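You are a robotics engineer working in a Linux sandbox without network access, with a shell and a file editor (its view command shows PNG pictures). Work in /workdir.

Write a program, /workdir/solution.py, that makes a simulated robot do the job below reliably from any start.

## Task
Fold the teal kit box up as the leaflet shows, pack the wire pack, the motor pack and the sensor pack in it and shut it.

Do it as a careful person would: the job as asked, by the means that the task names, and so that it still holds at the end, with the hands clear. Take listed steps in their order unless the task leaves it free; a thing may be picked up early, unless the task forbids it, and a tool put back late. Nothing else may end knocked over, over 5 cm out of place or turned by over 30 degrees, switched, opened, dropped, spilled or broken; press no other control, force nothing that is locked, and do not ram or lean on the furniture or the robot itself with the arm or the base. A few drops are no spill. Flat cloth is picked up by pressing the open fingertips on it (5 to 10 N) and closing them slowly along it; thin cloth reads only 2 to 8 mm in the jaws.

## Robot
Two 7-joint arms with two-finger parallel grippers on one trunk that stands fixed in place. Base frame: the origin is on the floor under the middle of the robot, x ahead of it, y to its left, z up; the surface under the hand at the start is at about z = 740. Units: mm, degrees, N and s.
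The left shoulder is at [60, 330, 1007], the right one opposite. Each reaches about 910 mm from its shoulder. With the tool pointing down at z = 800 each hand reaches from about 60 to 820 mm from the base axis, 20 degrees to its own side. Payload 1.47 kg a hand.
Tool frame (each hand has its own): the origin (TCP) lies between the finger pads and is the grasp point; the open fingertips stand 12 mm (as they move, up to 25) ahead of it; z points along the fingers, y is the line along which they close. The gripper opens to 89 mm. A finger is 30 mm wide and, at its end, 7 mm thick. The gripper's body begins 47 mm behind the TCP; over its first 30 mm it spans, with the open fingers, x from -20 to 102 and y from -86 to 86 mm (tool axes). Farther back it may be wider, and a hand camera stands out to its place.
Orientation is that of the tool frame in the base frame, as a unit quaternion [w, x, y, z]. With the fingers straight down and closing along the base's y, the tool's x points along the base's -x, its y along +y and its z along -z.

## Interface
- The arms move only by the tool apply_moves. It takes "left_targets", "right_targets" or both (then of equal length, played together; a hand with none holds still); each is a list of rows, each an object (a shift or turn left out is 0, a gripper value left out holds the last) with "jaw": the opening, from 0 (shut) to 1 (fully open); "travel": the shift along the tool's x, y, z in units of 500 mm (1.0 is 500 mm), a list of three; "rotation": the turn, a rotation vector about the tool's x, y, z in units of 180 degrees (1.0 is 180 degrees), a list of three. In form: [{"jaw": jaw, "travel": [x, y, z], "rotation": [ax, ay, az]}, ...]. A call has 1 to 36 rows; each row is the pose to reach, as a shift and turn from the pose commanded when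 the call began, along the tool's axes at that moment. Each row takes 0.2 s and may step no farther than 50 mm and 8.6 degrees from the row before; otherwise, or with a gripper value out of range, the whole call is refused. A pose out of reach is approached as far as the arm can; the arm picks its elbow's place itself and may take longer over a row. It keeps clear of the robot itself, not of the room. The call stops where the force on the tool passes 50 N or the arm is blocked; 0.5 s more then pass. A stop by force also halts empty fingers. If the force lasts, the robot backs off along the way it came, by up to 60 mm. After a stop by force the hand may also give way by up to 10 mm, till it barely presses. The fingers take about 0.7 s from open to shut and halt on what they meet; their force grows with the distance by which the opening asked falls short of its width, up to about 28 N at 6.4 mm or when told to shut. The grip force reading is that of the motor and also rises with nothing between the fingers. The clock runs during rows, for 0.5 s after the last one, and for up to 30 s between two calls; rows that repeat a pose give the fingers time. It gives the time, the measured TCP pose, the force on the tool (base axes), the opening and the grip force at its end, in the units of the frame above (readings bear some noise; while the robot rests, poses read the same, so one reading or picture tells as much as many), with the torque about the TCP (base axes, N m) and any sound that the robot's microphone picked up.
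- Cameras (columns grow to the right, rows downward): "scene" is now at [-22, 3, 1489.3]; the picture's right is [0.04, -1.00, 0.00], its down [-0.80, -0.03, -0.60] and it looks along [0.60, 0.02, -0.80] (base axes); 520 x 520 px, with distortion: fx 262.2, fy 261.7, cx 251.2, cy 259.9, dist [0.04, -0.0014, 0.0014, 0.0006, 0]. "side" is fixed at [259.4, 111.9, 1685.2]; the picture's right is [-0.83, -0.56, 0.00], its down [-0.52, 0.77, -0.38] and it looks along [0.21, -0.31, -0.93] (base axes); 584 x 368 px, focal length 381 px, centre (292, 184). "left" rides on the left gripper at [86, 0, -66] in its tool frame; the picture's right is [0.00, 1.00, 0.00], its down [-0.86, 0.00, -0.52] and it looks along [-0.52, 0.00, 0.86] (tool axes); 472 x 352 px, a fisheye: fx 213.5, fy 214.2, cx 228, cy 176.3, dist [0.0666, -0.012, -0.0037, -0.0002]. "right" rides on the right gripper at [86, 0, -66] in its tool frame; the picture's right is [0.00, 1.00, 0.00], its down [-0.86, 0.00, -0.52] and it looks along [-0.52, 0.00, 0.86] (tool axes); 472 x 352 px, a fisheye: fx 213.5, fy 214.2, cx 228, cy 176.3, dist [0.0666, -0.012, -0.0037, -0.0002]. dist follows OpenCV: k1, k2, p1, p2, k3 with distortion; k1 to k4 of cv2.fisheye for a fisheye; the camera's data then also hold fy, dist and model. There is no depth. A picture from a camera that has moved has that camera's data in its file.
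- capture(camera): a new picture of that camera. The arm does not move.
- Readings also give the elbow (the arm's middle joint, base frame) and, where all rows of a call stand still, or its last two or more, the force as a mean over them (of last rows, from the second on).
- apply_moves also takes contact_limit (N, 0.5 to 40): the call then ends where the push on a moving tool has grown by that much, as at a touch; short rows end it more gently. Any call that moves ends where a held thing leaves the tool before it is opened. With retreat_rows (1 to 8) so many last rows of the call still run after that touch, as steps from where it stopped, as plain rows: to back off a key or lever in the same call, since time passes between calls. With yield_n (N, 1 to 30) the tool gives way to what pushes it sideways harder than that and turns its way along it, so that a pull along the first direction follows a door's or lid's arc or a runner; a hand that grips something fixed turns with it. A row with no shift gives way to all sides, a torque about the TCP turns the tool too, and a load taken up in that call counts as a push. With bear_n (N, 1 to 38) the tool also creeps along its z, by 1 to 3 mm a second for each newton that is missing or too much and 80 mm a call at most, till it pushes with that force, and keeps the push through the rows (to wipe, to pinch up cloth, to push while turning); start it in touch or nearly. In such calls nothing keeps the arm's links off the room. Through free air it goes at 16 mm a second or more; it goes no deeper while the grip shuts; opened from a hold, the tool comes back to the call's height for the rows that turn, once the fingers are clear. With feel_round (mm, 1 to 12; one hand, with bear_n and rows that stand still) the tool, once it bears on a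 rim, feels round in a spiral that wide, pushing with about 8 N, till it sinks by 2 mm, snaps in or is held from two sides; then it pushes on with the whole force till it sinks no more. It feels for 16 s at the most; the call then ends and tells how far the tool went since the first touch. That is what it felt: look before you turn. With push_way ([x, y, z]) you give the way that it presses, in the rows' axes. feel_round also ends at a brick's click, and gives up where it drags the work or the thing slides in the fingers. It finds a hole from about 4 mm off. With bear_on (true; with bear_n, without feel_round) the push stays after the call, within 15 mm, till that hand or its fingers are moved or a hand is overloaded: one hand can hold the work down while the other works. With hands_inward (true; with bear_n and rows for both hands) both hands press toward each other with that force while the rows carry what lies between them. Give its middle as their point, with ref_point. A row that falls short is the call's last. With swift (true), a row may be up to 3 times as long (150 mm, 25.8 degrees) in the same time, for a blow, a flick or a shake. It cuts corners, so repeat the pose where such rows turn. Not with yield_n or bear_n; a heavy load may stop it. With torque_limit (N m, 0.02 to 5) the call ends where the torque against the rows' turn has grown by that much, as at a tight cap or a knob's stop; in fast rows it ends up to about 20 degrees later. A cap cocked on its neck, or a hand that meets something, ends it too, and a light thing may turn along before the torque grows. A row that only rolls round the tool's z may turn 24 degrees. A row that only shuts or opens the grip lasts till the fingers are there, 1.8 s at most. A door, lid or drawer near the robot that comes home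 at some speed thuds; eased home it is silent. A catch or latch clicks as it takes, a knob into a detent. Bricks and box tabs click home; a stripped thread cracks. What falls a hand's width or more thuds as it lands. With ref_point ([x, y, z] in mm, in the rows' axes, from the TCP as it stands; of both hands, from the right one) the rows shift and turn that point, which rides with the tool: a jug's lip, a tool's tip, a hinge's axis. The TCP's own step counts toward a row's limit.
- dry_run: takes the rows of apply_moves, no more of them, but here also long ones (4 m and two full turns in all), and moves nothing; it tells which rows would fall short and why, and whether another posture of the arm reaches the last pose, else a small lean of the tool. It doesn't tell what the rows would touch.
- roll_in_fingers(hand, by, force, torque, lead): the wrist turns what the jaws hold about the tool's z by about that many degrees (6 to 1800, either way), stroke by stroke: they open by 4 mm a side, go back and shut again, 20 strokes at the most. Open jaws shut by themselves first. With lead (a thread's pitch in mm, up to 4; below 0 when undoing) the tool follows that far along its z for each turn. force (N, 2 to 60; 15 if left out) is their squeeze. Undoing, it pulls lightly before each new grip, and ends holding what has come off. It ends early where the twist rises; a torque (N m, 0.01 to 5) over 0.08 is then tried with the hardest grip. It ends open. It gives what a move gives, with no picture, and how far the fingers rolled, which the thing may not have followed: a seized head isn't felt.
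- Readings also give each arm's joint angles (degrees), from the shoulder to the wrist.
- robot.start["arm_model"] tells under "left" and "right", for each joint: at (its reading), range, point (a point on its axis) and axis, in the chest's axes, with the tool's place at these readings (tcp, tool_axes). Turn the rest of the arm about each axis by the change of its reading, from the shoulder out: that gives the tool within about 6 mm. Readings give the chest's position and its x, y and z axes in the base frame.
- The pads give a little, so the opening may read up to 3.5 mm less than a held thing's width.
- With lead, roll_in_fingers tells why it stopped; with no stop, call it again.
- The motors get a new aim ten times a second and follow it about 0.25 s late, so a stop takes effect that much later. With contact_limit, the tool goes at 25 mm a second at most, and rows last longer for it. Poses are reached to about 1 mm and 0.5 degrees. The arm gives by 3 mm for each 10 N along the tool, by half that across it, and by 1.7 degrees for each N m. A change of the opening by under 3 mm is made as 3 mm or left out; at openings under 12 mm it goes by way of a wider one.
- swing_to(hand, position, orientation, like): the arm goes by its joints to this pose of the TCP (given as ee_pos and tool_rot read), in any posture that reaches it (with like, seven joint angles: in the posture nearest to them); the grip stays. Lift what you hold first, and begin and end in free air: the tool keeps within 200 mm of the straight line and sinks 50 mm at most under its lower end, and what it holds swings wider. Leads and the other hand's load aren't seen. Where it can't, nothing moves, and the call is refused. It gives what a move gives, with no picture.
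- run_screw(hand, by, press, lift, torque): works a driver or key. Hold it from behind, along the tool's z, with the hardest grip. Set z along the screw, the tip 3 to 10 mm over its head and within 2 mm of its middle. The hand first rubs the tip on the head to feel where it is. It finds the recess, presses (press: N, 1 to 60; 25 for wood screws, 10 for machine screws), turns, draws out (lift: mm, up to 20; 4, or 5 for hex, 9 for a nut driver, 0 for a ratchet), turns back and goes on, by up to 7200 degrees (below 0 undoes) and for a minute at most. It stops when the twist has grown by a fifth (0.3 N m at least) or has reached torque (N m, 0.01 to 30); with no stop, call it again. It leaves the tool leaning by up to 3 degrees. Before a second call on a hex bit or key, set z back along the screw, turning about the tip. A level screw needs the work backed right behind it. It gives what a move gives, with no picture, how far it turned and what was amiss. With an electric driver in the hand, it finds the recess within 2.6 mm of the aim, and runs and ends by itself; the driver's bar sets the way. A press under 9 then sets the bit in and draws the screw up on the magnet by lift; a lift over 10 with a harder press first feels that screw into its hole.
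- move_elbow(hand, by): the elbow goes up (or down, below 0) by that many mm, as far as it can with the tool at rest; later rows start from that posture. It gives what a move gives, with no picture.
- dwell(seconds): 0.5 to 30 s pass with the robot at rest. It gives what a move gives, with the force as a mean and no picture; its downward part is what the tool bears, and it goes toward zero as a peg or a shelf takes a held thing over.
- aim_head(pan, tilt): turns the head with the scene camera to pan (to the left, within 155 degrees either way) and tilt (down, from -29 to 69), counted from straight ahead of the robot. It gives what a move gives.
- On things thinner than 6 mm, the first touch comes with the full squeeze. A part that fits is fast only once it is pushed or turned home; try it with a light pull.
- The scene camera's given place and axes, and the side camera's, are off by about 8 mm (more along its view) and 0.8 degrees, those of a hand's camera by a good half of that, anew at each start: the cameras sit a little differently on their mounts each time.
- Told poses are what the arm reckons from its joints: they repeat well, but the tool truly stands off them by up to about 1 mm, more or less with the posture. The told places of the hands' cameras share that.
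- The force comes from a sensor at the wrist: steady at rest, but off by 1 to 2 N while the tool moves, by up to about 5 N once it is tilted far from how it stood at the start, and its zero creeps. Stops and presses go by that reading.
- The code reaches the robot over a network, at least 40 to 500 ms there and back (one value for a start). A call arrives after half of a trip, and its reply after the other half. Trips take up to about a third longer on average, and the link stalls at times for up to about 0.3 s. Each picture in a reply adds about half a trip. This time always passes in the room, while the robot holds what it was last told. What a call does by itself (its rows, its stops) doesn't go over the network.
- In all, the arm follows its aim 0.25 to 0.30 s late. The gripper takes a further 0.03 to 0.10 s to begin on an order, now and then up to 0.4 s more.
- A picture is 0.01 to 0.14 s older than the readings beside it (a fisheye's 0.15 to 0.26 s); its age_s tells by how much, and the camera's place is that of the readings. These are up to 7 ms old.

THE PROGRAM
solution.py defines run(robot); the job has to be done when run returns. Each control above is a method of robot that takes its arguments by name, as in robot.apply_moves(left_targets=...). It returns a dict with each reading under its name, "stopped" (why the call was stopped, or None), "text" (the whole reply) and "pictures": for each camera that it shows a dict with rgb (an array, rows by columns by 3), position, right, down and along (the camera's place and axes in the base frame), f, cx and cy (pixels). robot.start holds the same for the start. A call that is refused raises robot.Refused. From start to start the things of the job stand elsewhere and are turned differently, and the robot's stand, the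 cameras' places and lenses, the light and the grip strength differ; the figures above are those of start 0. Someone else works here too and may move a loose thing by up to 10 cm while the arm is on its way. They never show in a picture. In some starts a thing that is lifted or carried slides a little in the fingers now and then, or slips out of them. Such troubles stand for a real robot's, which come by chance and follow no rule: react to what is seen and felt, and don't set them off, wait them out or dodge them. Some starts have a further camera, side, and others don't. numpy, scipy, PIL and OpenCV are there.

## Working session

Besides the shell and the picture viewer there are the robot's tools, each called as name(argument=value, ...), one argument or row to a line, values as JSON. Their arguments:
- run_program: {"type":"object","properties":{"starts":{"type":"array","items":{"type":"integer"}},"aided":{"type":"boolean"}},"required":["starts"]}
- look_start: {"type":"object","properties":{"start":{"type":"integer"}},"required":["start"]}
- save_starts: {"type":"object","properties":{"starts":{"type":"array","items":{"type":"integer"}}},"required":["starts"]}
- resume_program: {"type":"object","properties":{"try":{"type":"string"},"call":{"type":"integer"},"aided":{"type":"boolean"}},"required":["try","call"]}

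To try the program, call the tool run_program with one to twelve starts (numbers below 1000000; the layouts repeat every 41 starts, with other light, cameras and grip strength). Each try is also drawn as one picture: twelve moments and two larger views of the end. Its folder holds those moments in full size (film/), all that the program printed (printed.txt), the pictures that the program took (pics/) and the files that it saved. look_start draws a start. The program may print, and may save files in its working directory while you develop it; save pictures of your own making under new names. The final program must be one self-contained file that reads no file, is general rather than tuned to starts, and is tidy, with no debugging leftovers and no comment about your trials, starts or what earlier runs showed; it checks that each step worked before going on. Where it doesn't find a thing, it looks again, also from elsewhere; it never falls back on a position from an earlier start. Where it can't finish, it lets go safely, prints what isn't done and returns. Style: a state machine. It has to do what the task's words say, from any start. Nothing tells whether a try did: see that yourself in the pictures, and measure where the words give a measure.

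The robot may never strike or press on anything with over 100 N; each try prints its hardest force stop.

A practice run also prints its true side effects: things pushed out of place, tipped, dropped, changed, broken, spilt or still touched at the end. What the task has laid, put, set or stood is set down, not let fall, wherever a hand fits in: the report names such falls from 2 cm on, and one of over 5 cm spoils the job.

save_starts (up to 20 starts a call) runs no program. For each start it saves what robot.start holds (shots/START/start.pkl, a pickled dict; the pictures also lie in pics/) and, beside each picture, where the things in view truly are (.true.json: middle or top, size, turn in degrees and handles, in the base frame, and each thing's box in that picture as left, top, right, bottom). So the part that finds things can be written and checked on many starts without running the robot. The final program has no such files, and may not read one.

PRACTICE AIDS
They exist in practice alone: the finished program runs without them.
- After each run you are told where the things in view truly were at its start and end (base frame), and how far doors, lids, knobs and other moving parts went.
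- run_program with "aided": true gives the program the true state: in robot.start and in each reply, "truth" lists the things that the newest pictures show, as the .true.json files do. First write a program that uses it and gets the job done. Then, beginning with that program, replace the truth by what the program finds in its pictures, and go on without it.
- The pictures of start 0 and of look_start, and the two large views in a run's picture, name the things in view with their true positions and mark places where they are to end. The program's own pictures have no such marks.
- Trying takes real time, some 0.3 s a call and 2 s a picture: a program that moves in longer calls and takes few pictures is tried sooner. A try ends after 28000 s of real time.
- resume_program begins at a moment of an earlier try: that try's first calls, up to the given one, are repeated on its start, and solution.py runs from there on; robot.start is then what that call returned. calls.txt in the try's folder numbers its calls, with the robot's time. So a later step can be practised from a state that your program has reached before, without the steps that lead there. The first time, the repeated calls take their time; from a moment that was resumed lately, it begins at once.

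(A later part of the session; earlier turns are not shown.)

```bash
cd /workdir && wc -l src/*.py && cat src/a_base.py src/b_model.py
```

```text
  127 src/a_base.py
  122 src/b_model.py
  262 src/c_sight.py
  134 src/d_room.py
  295 src/e_arms.py
  616 src/f_job.py
   12 src/t1.py
    9 src/t2.py
   16 src/t3.py
   16 src/t4.py
   10 src/t5.py
   26 src/t6.py
   10 src/t7.py
    7 src/t8.py
   48 src/t_sight.py
  118 src/z_debug.py
 1828 total
import re
from collections import Counter
from contextlib import suppress
from itertools import permutations, product

import cv2
import numpy as np
from scipy.ndimage import map_coordinates
from scipy.optimize import least_squares
from scipy.spatial.transform import Rotation

EX, EY, UP = np.eye(3)
DOWN = -UP
OPEN = 88.8
HANDS = {"left": 1, "right": -1}


# ---------------------------------------------------------------- geometry

def vec(*v):
    return np.array(v, float)


def norm(v):
    return float(np.linalg.norm(v))


def unit(v):
    return np.asarray(v, float) / norm(v)


def sind(a):
    return np.sin(np.radians(a))


def cosd(a):
    return np.cos(np.radians(a))


def wrap(a):
    return (a + 180) % 360 - 180


def heading(v):
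    return np.degrees(np.arctan2(v[1], v[0]))


def other(hand):
    return "left" if hand == "right" else "right"


def turn(axis, degrees):
    return Rotation.from_rotvec(unit(axis) * np.radians(degrees)).as_matrix()


def leaning(toward, angle):
    """The way the fingers point when the hand leans over towards that side."""
    return DOWN * cosd(angle) - np.asarray(toward) * sind(angle)


def inside(outline, points, margin=0.0):
    """Which points lie within a convex outline, grown by the margin."""
    edges = np.roll(outline, -1, 0) - outline
    normals = edges[:, ::-1] * [1, -1] / np.linalg.norm(edges, axis=1)[:, None]
    normals *= np.sign(((outline - outline.mean(0)) * normals).sum(1))[:, None]
    return (points[..., :2] @ normals.T - (outline * normals).sum(1) <= margin).all(-1)


def tip_reach(opening):
    """How far the fingertips stand ahead of the TCP; the fingers swing on 55 mm links."""
    return np.sqrt(55.0 ** 2 - (35.5 - (OPEN - min(opening, OPEN)) / 2) ** 2) - 30.0


class Pose:
    """A hand's TCP, its axes (as columns) and its opening."""

    def __init__(self, p, R, opening):
        self.p, self.R, self.opening = np.asarray(p, float), R, opening

    @property
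    def tip(self):
        return self.p + self.R[:, 2] * tip_reach(self.opening)

    def shifted(self, d):
        return Pose(self.p + d, self.R, self.opening)

    def opened(self, opening):
        return Pose(self.p, self.R, opening)

    def swivel(self, goal):
        return Rotation.from_matrix(self.R.T @ goal.R).as_rotvec()

    def near(self, goal, distance, angle):
        return norm(goal.p - self.p) < distance and np.degrees(norm(self.swivel(goal))) < angle

    def between(self, goal, t):
        return Pose(self.p + (goal.p - self.p) * t, self.R @ Rotation.from_rotvec(self.swivel(goal) * t).as_matrix(),
                    self.opening + (goal.opening - self.opening) * t)

    def towards(self, goal, step, least=1):
        """Evenly spaced poses from here (left out) to the goal."""
        n = int(np.ceil(max(least, norm(goal.p - self.p) / step - 1e-6, np.degrees(norm(self.swivel(goal))) / 7)))
        return [self.between(goal, t) for t in np.arange(1, n + 1) / n]


class Frame:
    """A level frame with its origin on the table."""

    def __init__(self, x, y, z, yaw):
        self.o, self.yaw, self.M = vec(x, y, z), wrap(yaw), turn(UP, yaw)

    def world(self, p):
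        return self.o + np.asarray(p, float) @ self.M.T

    def local(self, p):
        return (np.asarray(p, float) - self.o) @ self.M

    def way(self, d):
        return self.M @ np.asarray(d, float)

    def pose(self, tip, fingers, camera, opening):
        """The pose that puts the middle between the fingertips at 'tip'."""
        z, x = unit(self.way(fingers)), self.way(camera)
        x = unit(x - z * (x @ z))
        return Pose(self.world(tip) - z * tip_reach(opening), np.column_stack([x, np.cross(z, x), z]), opening)


# ---------------------------------------------------------------- the kit

# The box's frame: origin under the middle of its floor, y towards the front wall, x to the far side.
CARD = 3.0
PACKS = {"wire pack": (84.0, 36.0, 18.0), "motor pack": (56.0, 40.0, 22.0), "sensor pack": (62.0, 42.0, 18.0)}
SIDES = {"near": -1, "far": 1}
ENDS = {"back": -1, "front": 1}
GRIP_HEIGHT = 4.5
BY_ENDS = {"wire pack": False, "motor pack": True, "sensor pack": True}
# The panels that are folded straight up: a point on the crease, the way to the free edge and how far that is.
FOLDS = {"near side": ((-86.5, 0, 0), -EX, 50.5), "far side": ((86.5, 0, 0), EX, 50.5),
         "near wing": ((-82, -205, 0), -EX, 43), "far wing": ((82, -205, 0), EX, 43),
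         "flap": ((0, -256, 0), -EY, 43)}
# Where the other hand holds the card while a panel is folded across: its x, and how far the hand leans aside.
HOLDS = {"near side": (62, 0), "far side": (-62, 0), "near wing": (58, 20), "far wing": (-58, 0)}
SHUT = {"back wall": 90, "lid": 90, "flap": 90}
LOCKED = {"front wall": 90, "wall top": 84, "inner wall": 95, "near side": 89, "far side": 89,
          "near front ear": 90, "far front ear": 90}


class Panel:
    """A stiff piece of the flat blank, hinged to its parent; 'out' points from the crease to its free edge."""

    def __init__(self, parent, crease, out, outline):
        self.parent, self.out, self.outline = parent, out, np.array(outline, float)
        self.crease = out * abs(crease) + UP * CARD / 2


def make_panels():
    def strip(y0, w0, y1, w1):
        return [(-w0, y0), (w0, y0), (w1, y1), (-w1, y1)]

    panels = {"floor": Panel(None, 0, EY, strip(-71.5, 86.5, 71.5, 86.5)),
              "front wall": Panel("floor", 71.5, EY, strip(71.5, 86, 122.5, 86)),
              "wall top": Panel("front wall", 122.5, EY, strip(122.5, 84, 129.5, 84)),
              "inner wall": Panel("wall top", 129.5, EY, strip(129.5, 83, 178.5, 80)),
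              "back wall": Panel("floor", 71.5, -EY, strip(-71.5, 86, -123, 86)),
              "lid": Panel("back wall", 123, -EY, strip(-123, 82, -256, 82)),
              "flap": Panel("lid", 256, -EY, strip(-256, 77, -299, 67))}
    side = np.array([(86.5, -68), (137, -68), (137, 68), (86.5, 68)])
    ear = np.array([(89, 68), (135, 68), (135, 109), (125, 128), (89, 128)])
    wing = np.array([(82, -131), (92, -134), (102, -140), (112, -153), (125, -178), (125, -233), (82, -249)])
    tab = np.array([(30, 178.5), (62, 178.5), (62, 181), (30, 181)])
    for name, sx in SIDES.items():
        panels[f"{name} side"] = Panel("floor", 86.5, EX * sx, side * [sx, 1])
        panels[f"{name} wing"] = Panel("lid", 82, EX * sx, wing * [sx, 1])
        panels[f"{name} tab"] = Panel("inner wall", 178.5, EY, tab * [sx, 1])
        for end, sy in ENDS.items():
            panels[f"{name} {end} ear"] = Panel(f"{name} side", 68, EY * sy, ear * [sx, sy])
    return panels


PANELS = make_panels()


def make_rim():
    """Points along the panels' outlines: panel, place, outward normal and whether the edge is a cut one."""
    owner, places, normals = [], [], []
    for i, panel in enumerate(PANELS.values()):
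        for a, b in zip(panel.outline, np.roll(panel.outline, -1, 0)):
            n, normal = int(norm(b - a) / 6), unit((b - a)[::-1] * [1, -1])
            normal *= np.sign((a - panel.outline.mean(0)) @ normal)
            for k in range(n):
                owner.append(i)
                places.append([*(a + (b - a) * (k + 0.5) / n), CARD / 2])
                normals.append([*normal, 0])
    places, normals = np.array(places), np.array(normals)
    joined = np.any([inside(panel.outline, places + normals * 0.5) for panel in PANELS.values()], 0)
    return np.array(owner), places, normals, ~joined


RIM_OWNER, RIM_PLACE, RIM_NORMAL, RIM_CUT = make_rim()


class Box:
    """Where the box lies and how far each of its creases is folded."""

    def __init__(self, frame, angles=None):
        self.frame, self.angles = frame, dict(angles or dict.fromkeys(PANELS, 0.0))

    def folded(self, angles):
        return Box(self.frame, {**self.angles, **angles})

    def placings(self):
        """For each panel, the turn and shift that take it from the flat blank to its place."""
        placed = {None: (self.frame.M, self.frame.o)}
        for name, panel in PANELS.items():
            R, t = placed[panel.parent]
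            if self.angles[name]:
                fold = turn(np.cross(panel.out, UP), self.angles[name])
                R, t = R @ fold, t + R @ (panel.crease - fold @ panel.crease)
            placed[name] = R, t
        return np.array([placed[n][0] for n in PANELS]), np.array([placed[n][1] for n in PANELS])

    def outlines(self):
        return [np.insert(panel.outline, 2, CARD / 2, 1) @ R.T + t
                for panel, R, t in zip(PANELS.values(), *self.placings())]

    def rim(self, eye, which=slice(None)):
        """The rim points on those faces that the eye sees, with their outward normals and the faces' normals."""
        R, t = (x[RIM_OWNER[which]] for x in self.placings())
        points = np.einsum("nij,nj->ni", R, RIM_PLACE[which]) + t
        faces = R[:, :, 2] * np.sign(((eye - points) * R[:, :, 2]).sum(1))[:, None]
        return points + faces * CARD / 2, np.einsum("nij,nj->ni", R, RIM_NORMAL[which]), faces

    def crossings(self, eye, points):
        """For each point and panel, at what share of the way to the point the sight line meets the panel."""
        shares = np.full((len(points), len(PANELS)), np.inf)
        for i, (panel, R, t) in enumerate(zip(PANELS.values(), *self.placings())):
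            start, ways = (eye - t) @ R, (points - eye) @ R
            share = (CARD / 2 - start[2]) / np.where(np.abs(ways[:, 2]) < 1e-6, 1e-6, ways[:, 2])
            hit = inside(panel.outline, start + ways * share[:, None], 1.0) & (share > 0)
            shares[hit, i] = share[hit]
        return shares


def pack_rim(name, frame):
    length, width, _ = PACKS[name]
    ring = [(1, 1), (1, 0), (1, -1), (0, -1), (-1, -1), (-1, 0), (-1, 1), (0, 1)]
    return frame.world([(a * length / 2, b * width / 2, 0) for a, b in ring])
```

```bash
cd /workdir && cat src/c_sight.py
```

```text
# ---------------------------------------------------------------- sight

class Camera:
    """A picture's camera; 'fix' shifts (mm) and turns (degrees) it on its mount."""

    def __init__(self, picture, fix):
        axes = np.array([picture[k] for k in ("right", "down", "along")], float)
        self.picture, self.eye = picture, picture["position"] + fix[:3] @ axes
        self.axes = Rotation.from_rotvec(np.radians(fix[3:])).as_matrix() @ axes

    def project(self, points):
        c = self.picture
        x, y, z = np.moveaxis((points - self.eye) @ self.axes.T, -1, 0)
        k = c.get("dist", np.zeros(5))
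        if c.get("model") == "fisheye":
            r = np.hypot(x, y) + 1e-9
            t = np.arctan2(r, z)
            bent = t * np.polyval([k[3], k[2], k[1], k[0], 1], t * t)
            u, v, lost = x / r * bent, y / r * bent, t > 1.05
        else:
            u, v = x / np.maximum(z, 1), y / np.maximum(z, 1)
            r2 = u * u + v * v
            g, lost = np.polyval([k[4], k[1], k[0], 1], r2), r2 > 4
            u, v = (u * g + 2 * k[2] * u * v + k[3] * (r2 + 2 * u * u),
                    v * g + k[2] * (r2 + 2 * v * v) + 2 * k[3] * u * v)
        return np.stack([c["cx"] + c["f"] * u, c["cy"] + c.get("fy", c["f"]) * v], -1), lost


class View:
    """One picture, balanced to neutral greys; 'hand' is the pose of the hand that carries the camera."""

    def __init__(self, name, picture, fixes, hand=None):
        self.name, self.picture, self.fixes, self.hand = name, picture, fixes, hand
        rgb = np.asarray(picture["rgb"], np.float32)
        pale = rgb.min(2)
        grey = np.median(rgb[(pale >= np.percentile(pale, 70)) & (rgb.max(2) < 250)], 0)
        self.rgb = rgb * (180 / grey).astype(np.float32)
        r, g, b = np.moveaxis(cv2.GaussianBlur(self.rgb, (0, 0), 0.5), 2, 0)
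        self.green = g - r
        self.tint = np.where((b < 1.35 * g + 4) & (b > 0.6 * g - 4), self.green / (g + 10), 0)
        self.colours = {"box": self.tint > 0.3,
                        "wire pack": (g - b > 0.25 * g + 8) & (g - b > 1.6 * (r - g)) & (r > g - 5),
                        "motor pack": (r - g > 0.2 * r + 10) & (np.abs(g - b) < 0.35 * (r - g)),
                        "sensor pack": (b - g > 0.15 * b + 8) & (b - g > 0.7 * (g - r))}

    @property
    def camera(self):
        return Camera(self.picture, self.fixes[self.name])

    def pixels(self, points):
        """Where points show, and whether they do: within the picture and not behind the hand itself."""
        camera = self.camera
        uv, lost = camera.project(points)
        seen = ~lost & (uv > 3).all(-1) & (uv < np.array(self.rgb.shape[1::-1]) - 4).all(-1)
        if self.hand is not None:
            eye, ways = (camera.eye - self.hand.p) @ self.hand.R, (points - camera.eye) @ self.hand.R
            half, tip = self.hand.opening / 2, tip_reach(self.hand.opening)
            for x in (17, 0, -17):
                share = (x - eye[0]) / np.minimum(ways[..., 0], -1e-6)
                y, z = np.abs(eye[1] + ways[..., 1] * share), eye[2] + ways[..., 2] * share
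                solid = (y < half + np.interp(z, [-45, -25, 10], [70, 30, 18])) & ((y > half - 6) | (z < -15))
                seen &= ~(solid & (share < 1) & (z < tip + 9))
        return uv, seen

    def flatten(self, image, chart):
        """The image as it lies on the chart's plane, and where that plane is seen."""
        uv, seen = self.pixels(chart.points)
        uv = uv.astype(np.float32)
        return cv2.remap(image.astype(np.float32), uv[..., 0], uv[..., 1], cv2.INTER_LINEAR), seen

    def edges(self, box, reach):
        """Looks across the box's rim for the end of the teal, up to 'reach' pixels from where it should be."""
        eye = self.camera.eye
        points, normals, faces = box.rim(eye)
        uv, seen = self.pixels(points)
        along = self.pixels(points + np.cross(normals, faces))[0] - uv
        along /= np.linalg.norm(along, axis=1)[:, None] + 1e-9
        across = along[:, ::-1] * [1, -1]
        scale = ((self.pixels(points + normals)[0] - uv) * across).sum(1)
        across *= np.sign(scale)[:, None]
        shares = box.crossings(eye, points - normals * 2)
        shares[np.arange(len(points)), RIM_OWNER] = np.inf
        beyond = points + normals * (3 / np.maximum(np.abs(scale), 0.1))[:, None]
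        skyline = np.isinf(box.crossings(eye, beyond).min(1))
        cut_shows = RIM_CUT & (((eye - points) * normals).sum(1) > 0.5 * np.linalg.norm(eye - points, axis=1))
        due = np.flatnonzero(seen & (shares.min(1) > 0.99) & (np.abs(scale) > 0.08) & (skyline | cut_shows))

        steps = np.arange(-reach - 3, reach + 3.1, 0.5)
        line = uv[due, None] + across[due, None] * steps[:, None]
        green, tint = (sum(map_coordinates(image, (line + along[due, None] * d).T[::-1], order=1, mode="nearest")
                           for d in (-1, 0, 1)).T / 3 for image in (self.green, self.tint))
        drop = np.maximum(green[:, :-2] - green[:, 2:], 0)
        rows, mid = np.arange(len(due)), np.arange(6, len(steps) - 6)
        before = np.maximum(tint[:, mid - 3], tint[:, mid - 5])
        after = np.minimum(tint[:, mid + 1], np.minimum(tint[:, mid + 3], tint[:, mid + 5]))
        peak = (drop[:, mid - 1] >= drop[:, mid - 2]) & (drop[:, mid - 1] >= drop[:, mid])
        merit = np.where(peak & (before > 0.3) & (after < 0.65 * before),
                         drop[:, mid - 1] * (1 - 0.5 * (steps[mid] / reach) ** 2), 0)
        best = mid[merit.argmax(1)] if len(due) else mid[:0]
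        window = best[:, None] + np.arange(-2, 3)
        weights = drop[rows[:, None], window - 1] + 1e-6
        shift = (weights * steps[window]).sum(1) / weights.sum(1)
        found = merit.max(1) > 4
        return Edges(due, found, uv[due] + across[due] * shift[:, None], across[due], skyline[due])


class Edges:
    """The rim points that a view should show, and those of them that were found in it."""

    def __init__(self, due, found, pixels, across, skyline):
        self.due, self.which, self.pixels, self.across = due, due[found], pixels[found], across[found]
        self.trust = np.where(skyline[found], 1.0, 0.4) * np.where(RIM_CUT[self.which], 1.0, 0.5)

    def misses(self, box, camera):
        uv = camera.project(box.rim(camera.eye, self.which)[0])[0]
        return ((uv - self.pixels) * self.across).sum(1)


class Chart:
    """A grid on a level plane: rows run along the frame's x, columns along its y."""

    def __init__(self, frame, xs, ys, step, height=0.0):
        self.frame, self.step, self.corner = frame, step, vec(xs[0], ys[0])
        x, y = np.meshgrid(np.arange(*xs, step), np.arange(*ys, step), indexing="ij")
        self.places = np.stack([x, y, np.full(x.shape, height)], -1)
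        self.points = frame.world(self.places)

    def paint(self, outlines, margin=0.0):
        """The cells that outlines (in the base frame) cover, grown by the margin."""
        image = np.zeros(self.points.shape[:2], np.uint8)
        for outline in outlines:
            cells = (self.frame.local(outline)[:, :2] - self.corner)[:, ::-1] / self.step
            cv2.fillPoly(image, [np.round(cells * 16).astype(np.int32)], 1, shift=4)
        return self.clearance(image > 0) <= margin

    def read(self, image, points):
        cells = (self.frame.local(points)[:, :2] - self.corner) / self.step
        return map_coordinates(image, cells.T, order=1, mode="nearest")

    def clearance(self, taken):
        return np.minimum(cv2.distanceTransform((~taken).astype(np.uint8), cv2.DIST_L2, 5), 999) * self.step


def cast(eye, points, z):
    """Where the sight lines through the points meet the level z."""
    return eye + (points - eye) * ((z - eye[2]) / (points[:, 2] - eye[2]))[:, None]


def fit_box(views, box, creases=(), calibrate=False, reaches=(10, 5, 2.5, 2), slack=(60, 60, 20)):
    """Fits the box's place, the named creases and, if asked, the cameras' mounts to the views."""
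    cameras = sorted({view.name for view in views}) if calibrate else []
    fixes, n = views[0].fixes, 3 + len(creases)
    state = np.concatenate([box.frame.o[:2], [box.frame.yaw], [box.angles[c] for c in creases]]
                           + [fixes[c] for c in cameras])
    prior = np.concatenate([state[:n], np.zeros(6 * len(cameras))])
    spread = np.concatenate([slack, [12] * len(creases)] + [[4, 4, 6, 0.5, 0.5, 0.5]] * len(cameras))

    def unpack(x):
        for i, c in enumerate(cameras):
            fixes[c] = x[n + 6 * i:n + 6 * i + 6].copy()
        return Box(Frame(x[0], x[1], box.frame.o[2], x[2]), {**box.angles, **dict(zip(creases, x[3:]))})

    def misses(x):
        trial = unpack(x)
        return np.concatenate([e.misses(trial, view.camera) for e, view in zip(edges, views)])

    for reach in reaches:
        edges = [view.edges(unpack(state), reach) for view in views]
        trust = np.concatenate([e.trust for e in edges])
        miss = misses(state)
        slopes = np.stack([(misses(state + d) - miss) / 0.01 for d in np.eye(len(state)) * 0.01], 1)
        step = np.zeros(len(state))
        for width in (1.0, 0.5, 0.25, 0.25):
            weights = trust / (1 + ((miss + slopes @ step) / (width * reach)) ** 2)
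            step = -np.linalg.solve(slopes.T * weights @ slopes + np.diag(1 / spread ** 2),
                                    slopes.T @ (weights * miss) + (state - prior) / spread ** 2)
        state = state + step
    return unpack(state)


def support(view, box, panels=PANELS, reach=2):
    """How many points of those panels' rim the view should show, and how many of them it does."""
    edges, wanted = view.edges(box, reach), [i for i, name in enumerate(PANELS) if name in panels]
    return np.isin(RIM_OWNER[edges.due], wanted).sum(), np.isin(RIM_OWNER[edges.which], wanted).sum()


def agreement(views, box, panels=PANELS):
    due, found = np.sum([support(view, box, panels) for view in views], 0)
    return found / (due + 2)


def scan_crease(views, box, name):
    """The box with that crease at the angle which the views bear out best; in doubt, at the one expected."""
    def merit(trial):
        due, found = np.sum([support(view, trial, reach=3) for view in views], 0)
        return 1.5 * found - 0.5 * due - min(0.3 * abs(trial.angles[name] - box.angles[name]), 7)

    angles = range(-40 if name.endswith("ear") else 0, 97, 4)
    return max([box, *(box.folded({name: float(a)}) for a in angles)], key=merit)


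def scan_lid(views, box, table):
    """The box with its back wall and lid at those angles whose outline covers the teal in the views best."""
    chart = Chart(box.frame, (-170, 171), (-400, 260), 3.0)
    clear = table.headroom(chart.points) > 0
    sights = [(view.camera.eye, *view.flatten(view.colours["box"], chart)) for view in views]

    def mismatch(trial):
        wrong = sum(((chart.paint([cast(eye, o, box.frame.o[2]) for o in trial.outlines()]) != (teal > 0.5))
                     & seen & clear).sum() for eye, teal, seen in sights)
        return wrong + 2 * sum(abs(trial.angles[name] - box.angles[name]) for name in SHUT)

    return min((box.folded({"back wall": back, "lid": lid, "flap": 90 if back + lid > 160 else 62})
                for back in range(0, 91, 6) for lid in range(0, 91, 6)), key=mismatch)


def search_box(view, box, turns):
    """Searches the whole table top for the box's shape, tried at the given turns from its last heading."""
    z, step = box.frame.o[2], 5.0
    chart = Chart(Frame(0, 0, z, 0), (-200, 1250), (-1000, 850), step)
    teal, seen = view.flatten(view.colours["box"], chart)
    scene = np.where(seen, teal - 0.4, 0).astype(np.float32)
    stencil = Chart(Frame(*box.frame.o, 0), (-340, 341), (-340, 341), step)
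    best = -np.inf, box
    for yaw in box.frame.yaw + np.asarray(turns):
        shadows = [cast(view.camera.eye, o, z) for o in Box(Frame(*box.frame.o, yaw), box.angles).outlines()]
        shape = 2.0 * stencil.paint(shadows) - stencil.paint(shadows, 15)
        _, merit, _, (column, row) = cv2.minMaxLoc(cv2.matchTemplate(scene, shape.astype(np.float32), cv2.TM_CCORR))
        if merit > best[0]:
            x, y = chart.corner - stencil.corner + vec(row, column) * step
            best = merit, Box(Frame(x, y, z, yaw), box.angles)
    return best[1]


def find_pack(view, name, near, radius):
    """The pack's frame, and by how much the outline of its colour misfits; None where it doesn't show."""
    length, width, height = PACKS[name]
    step = max(1.0, radius / 200)
    chart = Chart(Frame(*near, 0), (-radius, radius), (-radius, radius), step, height)
    colour, seen = view.flatten(view.colours[name], chart)
    size = int(8 / step) | 1
    mask = cv2.morphologyEx(((colour > 0.5) & seen).astype(np.uint8), cv2.MORPH_CLOSE, np.ones((size, size), np.uint8))
    count, labels, stats, _ = cv2.connectedComponentsWithStats(mask)
    ways = np.stack([cosd(np.arange(0, 360, 10)), sind(np.arange(0, 360, 10))])
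    eye, open_view, best = view.camera.eye, chart.clearance(~seen) > 3 * step, None
    for i in range(1, count):
        if not 0.3 < stats[i, cv2.CC_STAT_AREA] * step ** 2 / (length * width) < 3:
            continue
        cells = chart.points[labels == i][:, :2]
        extent, cut_off = (cells @ ways).max(0), ~open_view[labels == i][(cells @ ways).argmax(0)]

        def misfit(x):
            foot = pack_rim(name, Frame(x[0], x[1], near[2], x[2]))
            excess = (np.vstack([foot, cast(eye, foot, near[2] + height)])[:, :2] @ ways).max(0) + x[3] - extent
            return np.append(np.where(cut_off & (excess > 0), 0.05 * excess, excess), x[3])

        for yaw in (0, 60, 120):
            result = least_squares(misfit, [*cells.mean(0), yaw, 0], max_nfev=15)
            error = np.sqrt(np.mean(result.fun ** 2)) + 0.3 * abs(result.x[3]) + 8 * cut_off.mean()
            if best is None or error < best[1]:
                best = Frame(result.x[0], result.x[1], near[2], result.x[2]), error
    return best
```

```bash
cd /workdir && cat src/d_room.py src/e_arms.py
```

```text
# ---------------------------------------------------------------- the table

class Table:
    """The table's near left corner as a frame (x away from the robot, y to the left), and what stands on it."""

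    DEPTH = 545

    def __init__(self, view, box):
        self.frame = self.find_corner(view, box)
        self.chart = Chart(self.frame, (-260, 560), (-1000, 260), 4.0)
        self.leaflet = self.find_leaflet(view, box)

    @staticmethod
    def shades(view, box, chart):
        """The plane's log brightness and hue, and where they can be judged: off the box and the packs."""
        rgb, seen = view.flatten(view.rgb, chart)
        kit = sum(view.flatten(mask, chart)[0] for mask in view.colours.values()) > 0.3
        logs = np.log(cv2.GaussianBlur(rgb, (0, 0), 1.0) + 8)
        return logs.mean(2), logs[..., 0] - logs[..., 2], seen & (chart.clearance(kit) > 12)

    def find_corner(self, view, box):
        chart = Chart(Frame(*box.frame.o, 0), (-720, 721), (-720, 721), 4.0)
        light, hue, valid = self.shades(view, box, chart)
        ring = valid & chart.paint(box.outlines(), 45) & (light > np.percentile(light[valid], 40))
        like = (np.abs(hue - np.median(hue[ring])) < 0.13) & (np.abs(light - np.median(light[ring])) < 0.45)
        layers, middle = np.dstack([light, hue, valid, like]).astype(np.float32), len(light) // 2

        def steps(yaw):
            turned = cv2.warpAffine(layers, cv2.getRotationMatrix2D((middle, middle), -yaw, 1), light.shape)
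            return [self.step_map(np.swapaxes(turned, 0, axis)[::way]) for axis, way in ((0, 1), (1, -1))]

        def near_edge(yaw):
            merit = steps(yaw)[0][middle - 85:middle, middle - 100:middle + 100].sum(1)
            return merit.max(), yaw, middle - 85 + merit.argmax()

        rough = max(near_edge(yaw) for yaw in range(-60, 61, 2))[1]
        _, yaw, row = max(near_edge(rough + d) for d in np.arange(-1.5, 1.6, 0.5))
        merit = steps(yaw)[1][:middle - 25, row + 5:row + 80].mean(1)
        strong = np.flatnonzero(merit > 0.7 * merit.max())
        column = strong[strong > strong[-1] - 4].mean()
        return Frame(*Frame(*box.frame.o, yaw).world(vec(row - middle, middle - column, 0) * chart.step), yaw)

    @staticmethod
    def step_map(layers):
        """How clearly the table begins at each cell, going down the rows."""
        before, after = np.roll(layers, 2, 0), np.roll(layers, -2, 0)
        step = np.abs(after[..., 0] - before[..., 0]) + 1.5 * np.abs(after[..., 1] - before[..., 1])
        top = np.roll(layers[..., 3], -5, 0) * np.roll(layers[..., 3], -8, 0)
        return np.minimum(step / 0.15, 0.9 + step / 5) * np.minimum(before[..., 2], after[..., 2]) * top

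    def find_leaflet(self, view, box):
        """The foot line of the leaflet's stand, which faces the near edge: its depth and its two ends."""
        light, _, _ = self.shades(view, box, self.chart)
        x, y, _ = np.moveaxis(self.chart.places, -1, 0)
        packs = sum(view.flatten(view.colours[name], self.chart)[0] for name in PACKS) > 0.3
        free = ~self.chart.paint(box.outlines(), 20) & (self.chart.clearance(packs) > 20)
        free &= view.pixels(self.chart.points)[1] & (x > 200) & (y < -30) & (y > -900)
        rough = (np.hypot(*np.gradient(light)) > 0.02) & free
        rough = cv2.morphologyEx(rough.astype(np.uint8), cv2.MORPH_CLOSE, np.ones((15, 15), np.uint8))
        rough = cv2.morphologyEx(rough, cv2.MORPH_OPEN, np.ones((8, 40), np.uint8))
        count, labels, stats, _ = cv2.connectedComponentsWithStats(rough)
        need(count > 1, "the leaflet doesn't show")
        stand = labels == 1 + stats[1:, cv2.CC_STAT_AREA].argmax()
        depth = x[stand].min()
        foot = stand & (x < depth + 60)
        return depth, y[foot].min(), y[foot].max()

    def footing(self, points):
        """How far each point lies inside the near and left edges; the top's front face looks like more table."""
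        x, y, _ = np.moveaxis(self.frame.local(points), -1, 0)
        return np.minimum(x - 15, -y)

    def headroom(self, points):
        """How far each point keeps from the wall behind the table and from the leaflet, which leans back."""
        x, y, z = np.moveaxis(self.frame.local(points), -1, 0)
        depth, right, left = self.leaflet
        return np.minimum(self.DEPTH - x, np.max([depth + 8 + 0.6 * z - x, y - left + 15, right + 15 - y], 0))


class Station:
    """What a stage of the work asks of the box's place, in the box's frame.

    'carried' must lie on the table and 'room' be free. Each task lists the ways to do it, and each way
    the wrists' places: hand, x, y and the camera's heading. A station that isn't 'turned' keeps the box's heading."""

    def __init__(self, carried, room, tasks, turned=True):
        self.carried, self.room = (np.array([(x, y, 0.0) for x, y in points]) for points in (carried, room))
        self.tasks, self.turned = tasks, turned

    def cost(self, table, arms, origins, yaw):
        M, slant = turn(UP, yaw), abs(wrap(yaw - table.frame.yaw))
        off = np.maximum(0, -table.footing(origins[..., None, :] + self.carried @ M.T)).max(-1)
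        foul = np.maximum(0, -table.headroom(origins[..., None, :] + self.room @ M.T)).max(-1)
        strains = [np.min([arms.effort(way, origins, yaw) for way in task], 0) for task in self.tasks]
        return np.sqrt((3 * off) ** 2 + (4 * foul) ** 2 + sum(strains)) + 5 * self.turned * max(0, slant - 33)

    def best(self, table, arms, now):
        """The place for the box, which is the present one if that will do."""
        origins = Chart(table.frame, (60, 330), (-700, -60), 5.0).points.reshape(-1, 3)
        detour = (0.02 if self.turned else 0.3) * np.linalg.norm(origins - now.o, axis=1)
        choices = []
        for yaw in table.frame.yaw + np.arange(-30, 31, 3) if self.turned else [now.yaw]:
            costs = np.mean([self.cost(table, arms, origins + d, yaw) for d in (EX * 8, EX * -8, EY * 8, EY * -8)], 0)
            i = np.argmin(costs + detour)
            choices.append((costs[i] + detour[i] + 0.3 * abs(yaw - table.frame.yaw), costs[i], Frame(*origins[i], yaw)))
        _, cost, frame = min(choices, key=lambda choice: choice[0])
        return now if self.cost(table, arms, now.o, now.yaw) < cost + (12 if self.turned else 30) else frame


def either_hand(name):
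    """The two ways to fold a side or wing. The cameras point to the hands' own sides, but a leaning hand's ahead."""
    (x, y, _), (hold, lean) = FOLDS[name][0], HOLDS[name]
    return [[(a, 2 * x, y, 90 * HANDS[a]), (b, hold, y + 270 * sind(lean) * HANDS[b], 0 if lean else 90 * HANDS[b])]
            for a, b in permutations(HANDS)]


FIRST_SIDE = {f"{side} side": Station(carried=[(150 * sx, -12), (150 * sx, 12), (-70 * sx, 0)],
                                      room=[(160 * sx, -20), (160 * sx, 20), (130 * sx, 0)],
                                      tasks=[either_hand(f"{side} side")], turned=False)
              for side, sx in SIDES.items()}
WALLS = Station(carried=[(-145, -20), (-145, 20), (150, 0), (-20, 195), (20, 195), (-20, -235)],
                room=[(-165, -135), (-165, 135), (-25, 215), (25, 215), (165, 135), (165, 0), (165, -135),
                      (130, -240), (70, -305), (-70, -305), (-130, -240)],
                tasks=[either_hand("near side"), either_hand("far side"),
                       [[("right", -87, -110, -90), ("right", 87, -110, 90), ("left", 45, 128, 0)]],
                       [[("left", -87, 110, 90), ("left", 87, 110, -90), ("right", 0, -190, 0)]]])
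WINGS = Station(carried=[(-138, -225), (-138, -185), (-86, 75), (86, 75)],
                room=[(-90, 75), (90, 75), (155, -180), (155, -230), (70, -330), (-70, -330), (-155, -205)],
                tasks=[either_hand("near wing"), either_hand("far wing"),
                       [[("right", 0, -340, 0), ("left", 0, -80, 0)]]])
LID = Station(carried=[(-90, -200), (-86, 75), (86, 75)],
              room=[(-90, 75), (120, 75), (120, -305), (-90, -305)],
              tasks=[[[("right", -82, -370, 90), ("right", -82, 76, 90), ("right", 0, -505, 0)]],
                     [[("left", 86, 254, -90), ("left", 0, 324, 0)]]])
# ---------------------------------------------------------------- the arms

class Setback(Exception):
    """A step did not go as it should."""


def need(condition, trouble):
    if not condition:
        raise Setback(trouble)


class Arms:
    """Moves along absolute poses, and keeps track of what the robot was last told."""

    def __init__(self, robot):
        self.robot, self.reply, self.heard = robot, robot.start, ""
        self.told = {hand: self.pose(hand) for hand in HANDS}
        chest, axes = np.array(robot.start["chest position"]), np.array(robot.start["chest axes"])
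        self.shoulders = {hand: chest + robot.start["arm_model"][hand]["point"][0] @ axes for hand in HANDS}

    def pose(self, hand):
        w, x, y, z = self.reply[hand + "_tool_rot"]
        return Pose(self.reply[hand + "_ee_pos"], Rotation.from_quat([x, y, z, w]).as_matrix(),
                    self.reply[hand + "_opening"])

    def force(self, hand):
        return np.array(self.reply[hand + "_wrist_force"], float)

    def give(self, hand, push):
        """How far to aim past a contact for the springy arm to push on it with that force."""
        out = unit((self.told[hand].p - self.shoulders[hand]) * [1, 1, 0])
        return push * [0.56, 0.56, 0.44] + 0.18 * (out * push[2] + UP * (out @ push))

    def strain(self, hand, wrist, camera):
        """By how much an upright hand there, with its camera on that heading, is out of easy reach."""
        x, y = np.moveaxis(wrist[..., :2] - self.shoulders[hand][:2], -1, 0)
        distance, twist = np.hypot(x, y), np.abs(camera - np.degrees(np.arctan2(y, x)))
        return np.maximum(0, np.maximum(280 - distance, 1.5 * (distance - 670))) + 4 * np.maximum(0, twist - 162)

    def into_reach(self, hand, point):
        """The level shift that brings a point well within the hand's reach."""
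        out = (point - self.shoulders[hand]) * [1, 1, 0]
        return unit(out) * (np.clip(norm(out), 330, 630) - norm(out))

    def effort(self, way, origins, yaw):
        """The strain of a way to do a task, with the box at these origins and that heading."""
        places = [(hand, origins + turn(UP, yaw) @ vec(x, y, 0), wrap(2 * yaw) / 2 + camera)
                  for hand, x, y, camera in way]
        return (sum(self.strain(*place) ** 2 for place in places)
                + sum(self.crowding(hand, wrist, places[0][1]) ** 2 for hand, wrist, _ in places if hand != way[0][0]))

    def crowding(self, hand, wrist, intruder):
        """By how much the other hand, which rises as it works, comes too close under this arm."""
        arm, off = ((p - self.shoulders[hand])[..., :2] for p in (wrist, intruder))
        share = np.clip((arm * off).sum(-1) / (arm * arm).sum(-1), 0, 1)
        return 2 * np.maximum(0, 105 - np.linalg.norm(off - arm * share[..., None], axis=-1))

    def resync(self, hand):
        self.told[hand] = self.pose(hand).opened(self.told[hand].opening)

    def take(self, reply):
        self.reply = reply
        self.heard += " ".join(re.findall(r"heard: (.*)", reply["text"]))

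    def rows(self, hand, poses):
        start = self.told[hand]
        return [{"travel": (start.R.T @ (q.p - start.p) / 500).tolist(),
                 "rotation": (start.swivel(q) / np.pi).tolist(),
                 "jaw": float(np.clip(q.opening / OPEN, 0, 1))} for q in poses]

    def path(self, hand, poses, step):
        poses = [self.told[hand], *poses]
        return [q for a, b in zip(poses, poses[1:]) for q in a.towards(b, step)]

    def play(self, tracks, carrying=False, **options):
        """Runs the hands' tracks together; tells whether a touch that was asked for ended them."""
        while n := max(len(track) for track in tracks.values()):
            tracks = {hand: track + track[-1:] * (n - len(track)) for hand, track in tracks.items()}
            count, before = min(n, 24), dict(self.told)
            rows = {hand + "_targets": self.rows(hand, track[:count]) for hand, track in tracks.items()}
            self.take(self.robot.apply_moves(**rows, **options))
            stop = self.reply["stopped"]
            if not stop:
                self.told.update({hand: track[count - 1] for hand, track in tracks.items()})
                tracks = {hand: track[count:] for hand, track in tracks.items()}
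                continue
            row = re.search(r"row (\d+)", stop)
            done = min(int(row[1]), count) - 1 if row else count - 1
            for hand in HANDS:
                self.told[hand] = self.pose(hand).opened((tracks[hand][done] if hand in tracks else before[hand]).opening)
            if "as much as was asked" in stop:
                return True
            need("held thing" in stop and not carrying, stop)
            tracks = {hand: self.path(hand, tracks[hand][done:] if hand in tracks else [before[hand]], 45)
                      for hand in HANDS}
        return False

    def move(self, hand, *poses, step=35.0, rest=0, **options):
        track = self.path(hand, poses, step)
        return self.play({hand: track + track[-1:] * rest}, **options)

    def bumps(self, hand, *poses, step=25.0, **options):
        """Moves with care and tells whether something stopped the hand; one touch alone may be a mere jolt."""
        return all(self.move(hand, *way, step=step, contact_limit=4, **options) for way in (poses, poses[-1:]))

    def travel(self, goals, **options):
        """Takes the hands through free air in step, turning each the way its wrist allows, and sees them arrive."""
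        for _ in range(3):
            legs = {}
            for hand, goal in goals.items():
                start, halfway = self.told[hand], self.told[hand].between(goal, 0.5)
                first, last = (wrap(heading(q.R[:, 0]) + 35 * HANDS[hand]) for q in (start, goal))
                if abs(last - first) > 150:
                    halfway.R = turn(UP, (last - first) / 2) @ start.R
                legs[hand] = (start, halfway), (halfway, goal)
            n = max(len(a.towards(b, 42)) for pair in legs.values() for a, b in pair)
            self.play({hand: [q for a, b in pair for q in a.towards(b, 42, n)] + [goals[hand]]
                       for hand, pair in legs.items()}, **options)
            for hand in goals:
                self.resync(hand)
            if all(self.told[hand].near(goal, 4, 2) for hand, goal in goals.items()):
                return
        raise Setback("a hand can't get to its place")

    def swing(self, hand, pose):
        """Goes by the joints to a pose, into the plain posture with the elbow over the arm's plane."""
        first = -HANDS[hand] * heading(pose.p - self.shoulders[hand])
        last = wrap(first + HANDS[hand] * heading(pose.R[:, 0]))
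        x, y, z, w = Rotation.from_matrix(pose.R).as_quat()
        self.take(self.robot.swing_to(hand=hand, position=pose.p.tolist(), orientation=[w, x, y, z],
                                      like=[first, -15, 0, 130, 0, 65, last]))
        self.resync(hand)

    def wait(self, seconds):
        self.take(self.robot.dwell(seconds=seconds))

    def press(self, hand, spot, force):
        """Comes down on the spot and stays there, pushing straight down with that force."""
        need(not self.bumps(hand, spot.shifted(UP * 7)), "something is in the way")
        self.move(hand, spot.shifted(UP * 4), rest=1)
        idle = self.force(hand)
        self.resync(hand)
        aim = spot.shifted(self.give(hand, DOWN * force * 0.75))
        for _ in range(5):
            self.move(hand, aim, step=4, rest=1)
            felt = self.force(hand) - idle
            if felt[2] > 0.87 * force and norm(felt[:2]) < 4:
                break
            aim = aim.shifted(self.give(hand, 0.9 * (felt - UP * force)))
        need(felt[2] > 0.7 * force and abs(self.pose(hand).p[2] - spot.p[2]) < 5, "the hand found no hold")

    def lift_off(self, hand, height):
        here = self.pose(hand).opened(self.told[hand].opening)
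        self.play({hand: self.path(hand, [here.shifted(UP * 3)], 6)
                   + here.shifted(UP * 3).towards(here.shifted(UP * height), 30)})


class Crease:
    """Poses for folding a panel about its crease: r runs outwards from the crease, z up from the table."""

    def __init__(self, frame, at, out, camera, length):
        self.frame, self.at, self.out, self.camera, self.length = frame, vec(*at), out, camera, length

    def pad(self, r, z, opening, tilt):
        """The end of the outer finger's pad at r, z, with the hand leaning outwards."""
        across = self.out * cosd(tilt) - UP * sind(tilt)
        return self.frame.pose(self.at + self.out * r + UP * z - across * opening / 2,
                               leaning(self.out, tilt), self.camera, opening)

    def tip(self, r, z, tilt):
        """The leading corner of the shut fingers at r, z."""
        return self.pad(r + 7 * cosd(tilt), z - 7 * sind(tilt), 0, tilt)

    @staticmethod
    def face(angle, rho):
        """The point on the panel's outer face that is rho from the crease."""
        return (rho * cosd(angle) + CARD / 2 * sind(angle), CARD / 2 + rho * sind(angle) - CARD / 2 * cosd(angle))

    def behind(self, angle, tilt, depth):
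        """The shut fingers against the panel's outer face, reaching that far past its edge."""
        if angle >= 90 - tilt:
            return self.tip(*self.face(angle, self.length - depth), tilt)
        r, z = self.face(angle, self.length)
        depth = min(depth, z - 6)
        return self.tip(r - depth * sind(tilt), z - depth * cosd(tilt), tilt)

    def pry(self, arms, hand, top, push=12, opening=45, tilt=6, wait=0):
        """Lifts the panel off the table by the friction of a pad on its edge; tells whether the pad kept it."""
        out = self.frame.way(self.out)

        def beside(gap, z):
            return self.pad(self.length + gap, z, opening, tilt)

        def at(angle):
            along, normal = out * cosd(angle) + UP * sind(angle), UP * cosd(angle) - out * sind(angle)
            r, h = self.face(angle, self.length - further)
            load = normal * np.interp(angle, [0, 12], [1, 3.3]) - along * push
            return self.pad(r - z * sind(angle), h + z * cosd(angle), opening, tilt).shifted(arms.give(hand, load))

        z, further = 7 * sind(tilt) - 0.5, 0.0
        arms.move(hand, beside(6, 70), beside(6, z + 12), beside(6, z + 4), rest=1)
        idle = arms.force(hand)
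        arms.resync(hand)
        for _ in range(6):
            arms.move(hand, beside(6, z), step=4, rest=1)
            borne = (arms.force(hand) - idle)[2]
            if 0.6 < borne < 3.5:
                z += max(0, borne - 1) / 2.4
                break
            z += (borne - 2) / 3 if borne > 0.6 else -0.8
        else:
            z = 7 * sind(tilt)
        arms.move(hand, beside(-1.5, z), step=3)
        for _ in range(6):
            arms.move(hand, at(0), step=3, rest=1)
            pushed = (arms.force(hand) - idle) @ out
            if pushed > push - 2:
                break
            further += min(3, (push - pushed) * 0.56)
        need(pushed > push / 2, "the finger missed the edge")
        for angles in np.array_split(np.linspace(0, top, 19)[1:], 6):
            further += np.clip(0.4 * (push - 1 - pushed), -1, 1.5)
            arms.move(hand, *map(at, angles))
            pushed = (arms.force(hand) - idle) @ (out * cosd(angles[-1]) + UP * sind(angles[-1]))
        if wait:
            arms.wait(wait)
        arms.move(hand, *map(at, np.linspace(top, top / 2, 4)[1:]))
        arms.move(hand, beside(14, self.face(top / 2, self.length)[1] + 4), step=12)
        return pushed > 3

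    def overbend(self, arms, hand, start, end, wait, tilts=(12, 20), depth=7):
        """Pushes the raised panel over and holds it there, so that it springs back only part of the way."""
        def at(angle):
            return self.behind(angle, np.interp(angle, [26, 110], tilts), np.interp(angle, [100, 135], [12, depth]))

        out = self.frame.way(self.out)
        arms.move(hand, at(start).shifted(out * 12), at(start).shifted(out * 8), rest=2)
        arms.resync(hand)
        arms.move(hand, *map(at, np.linspace(start, end, 12)), step=12, rest=4)
        aim = at(end)
        for _ in range(4):
            miss = at(end).p - arms.pose(hand).p
            if miss @ (UP * cosd(end) - out * sind(end)) < 1.5:
                break
            aim = aim.shifted(miss * 0.8)
            arms.move(hand, aim, step=4, rest=4)
        arms.wait(wait)
        back = 0.57 * end - 18
        arms.move(hand, *map(at, np.linspace(end, back, 7)[1:]), at(back).shifted(UP * 60), step=20)


class Lid:
    """Poses for shutting the lid, given the angles of the back wall's and the lid's creases."""

    def __init__(self, frame):
        self.frame = frame
        self.on_rim = frame.pose((86.5, 56 - 15 * cosd(50), 52 + 15 * sind(50)), leaning(EY, 50), -EY, 0)

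    def on_pack(self, x):
        return self.frame.pose((x, 8, CARD + PACKS["sensor pack"][2] + 7 * sind(30)), leaning(EY, 30), EX, 0)

    @classmethod
    def rise(cls, box):
        """How steeply the lid's end stands over the back wall's crease."""
        _, y, z = cls.point(box.angles["back wall"], box.angles["lid"], 133, 0)
        return heading((-71.5 - y, z))

    @staticmethod
    def point(back, lid, rho, inward):
        """The point that is rho along the lid and that far off its inner side."""
        a = back + lid
        return vec(0, -71.5 - 51.5 * cosd(back) - rho * cosd(a) + inward * sind(a),
                   CARD / 2 + 51.5 * sind(back) + rho * sind(a) + inward * cosd(a))

    def wing(self, back, lid, opening, short=0):
        """The fingers astride the near wing, or that far short of it."""
        fingers = leaning(EY, back + lid - 38)
        tip = self.point(back, lid, 68, 16) - EX * 82 - fingers * short
        return self.frame.pose(tip, fingers, EY, CARD).opened(opening)

    def push(self, back, lid, tilt, rho=105):
        """The shut fingers against the lid's outer face."""
        off = CARD / 2 + 7 * abs(sind(back + lid + tilt))
        return self.frame.pose(self.point(back, lid, rho, -off), leaning(-EY, tilt), EX, 0)

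    def clamp(self, lid, gap=0.5):
        """One finger on the lid and one behind the back wall."""
        p, q = self.point(90, lid, 60, -CARD / 2), vec(0, -73 - gap, 29)
        return self.frame.pose((p + q) / 2, leaning(-EY, heading((p - q)[1:])), EX, norm(p - q))

    def tuck(self, lid, flap, rho, tilt, gap=0):
        """The shut fingers against the flap's outer face."""
        off = CARD / 2 + gap
        p = self.point(90, lid, 133 + rho * cosd(flap) + off * sind(flap), rho * sind(flap) - off * cosd(flap))
        return self.frame.pose(p + (EY * cosd(tilt) - UP * sind(tilt)) * 7, leaning(EY, tilt), EX, 0)
```

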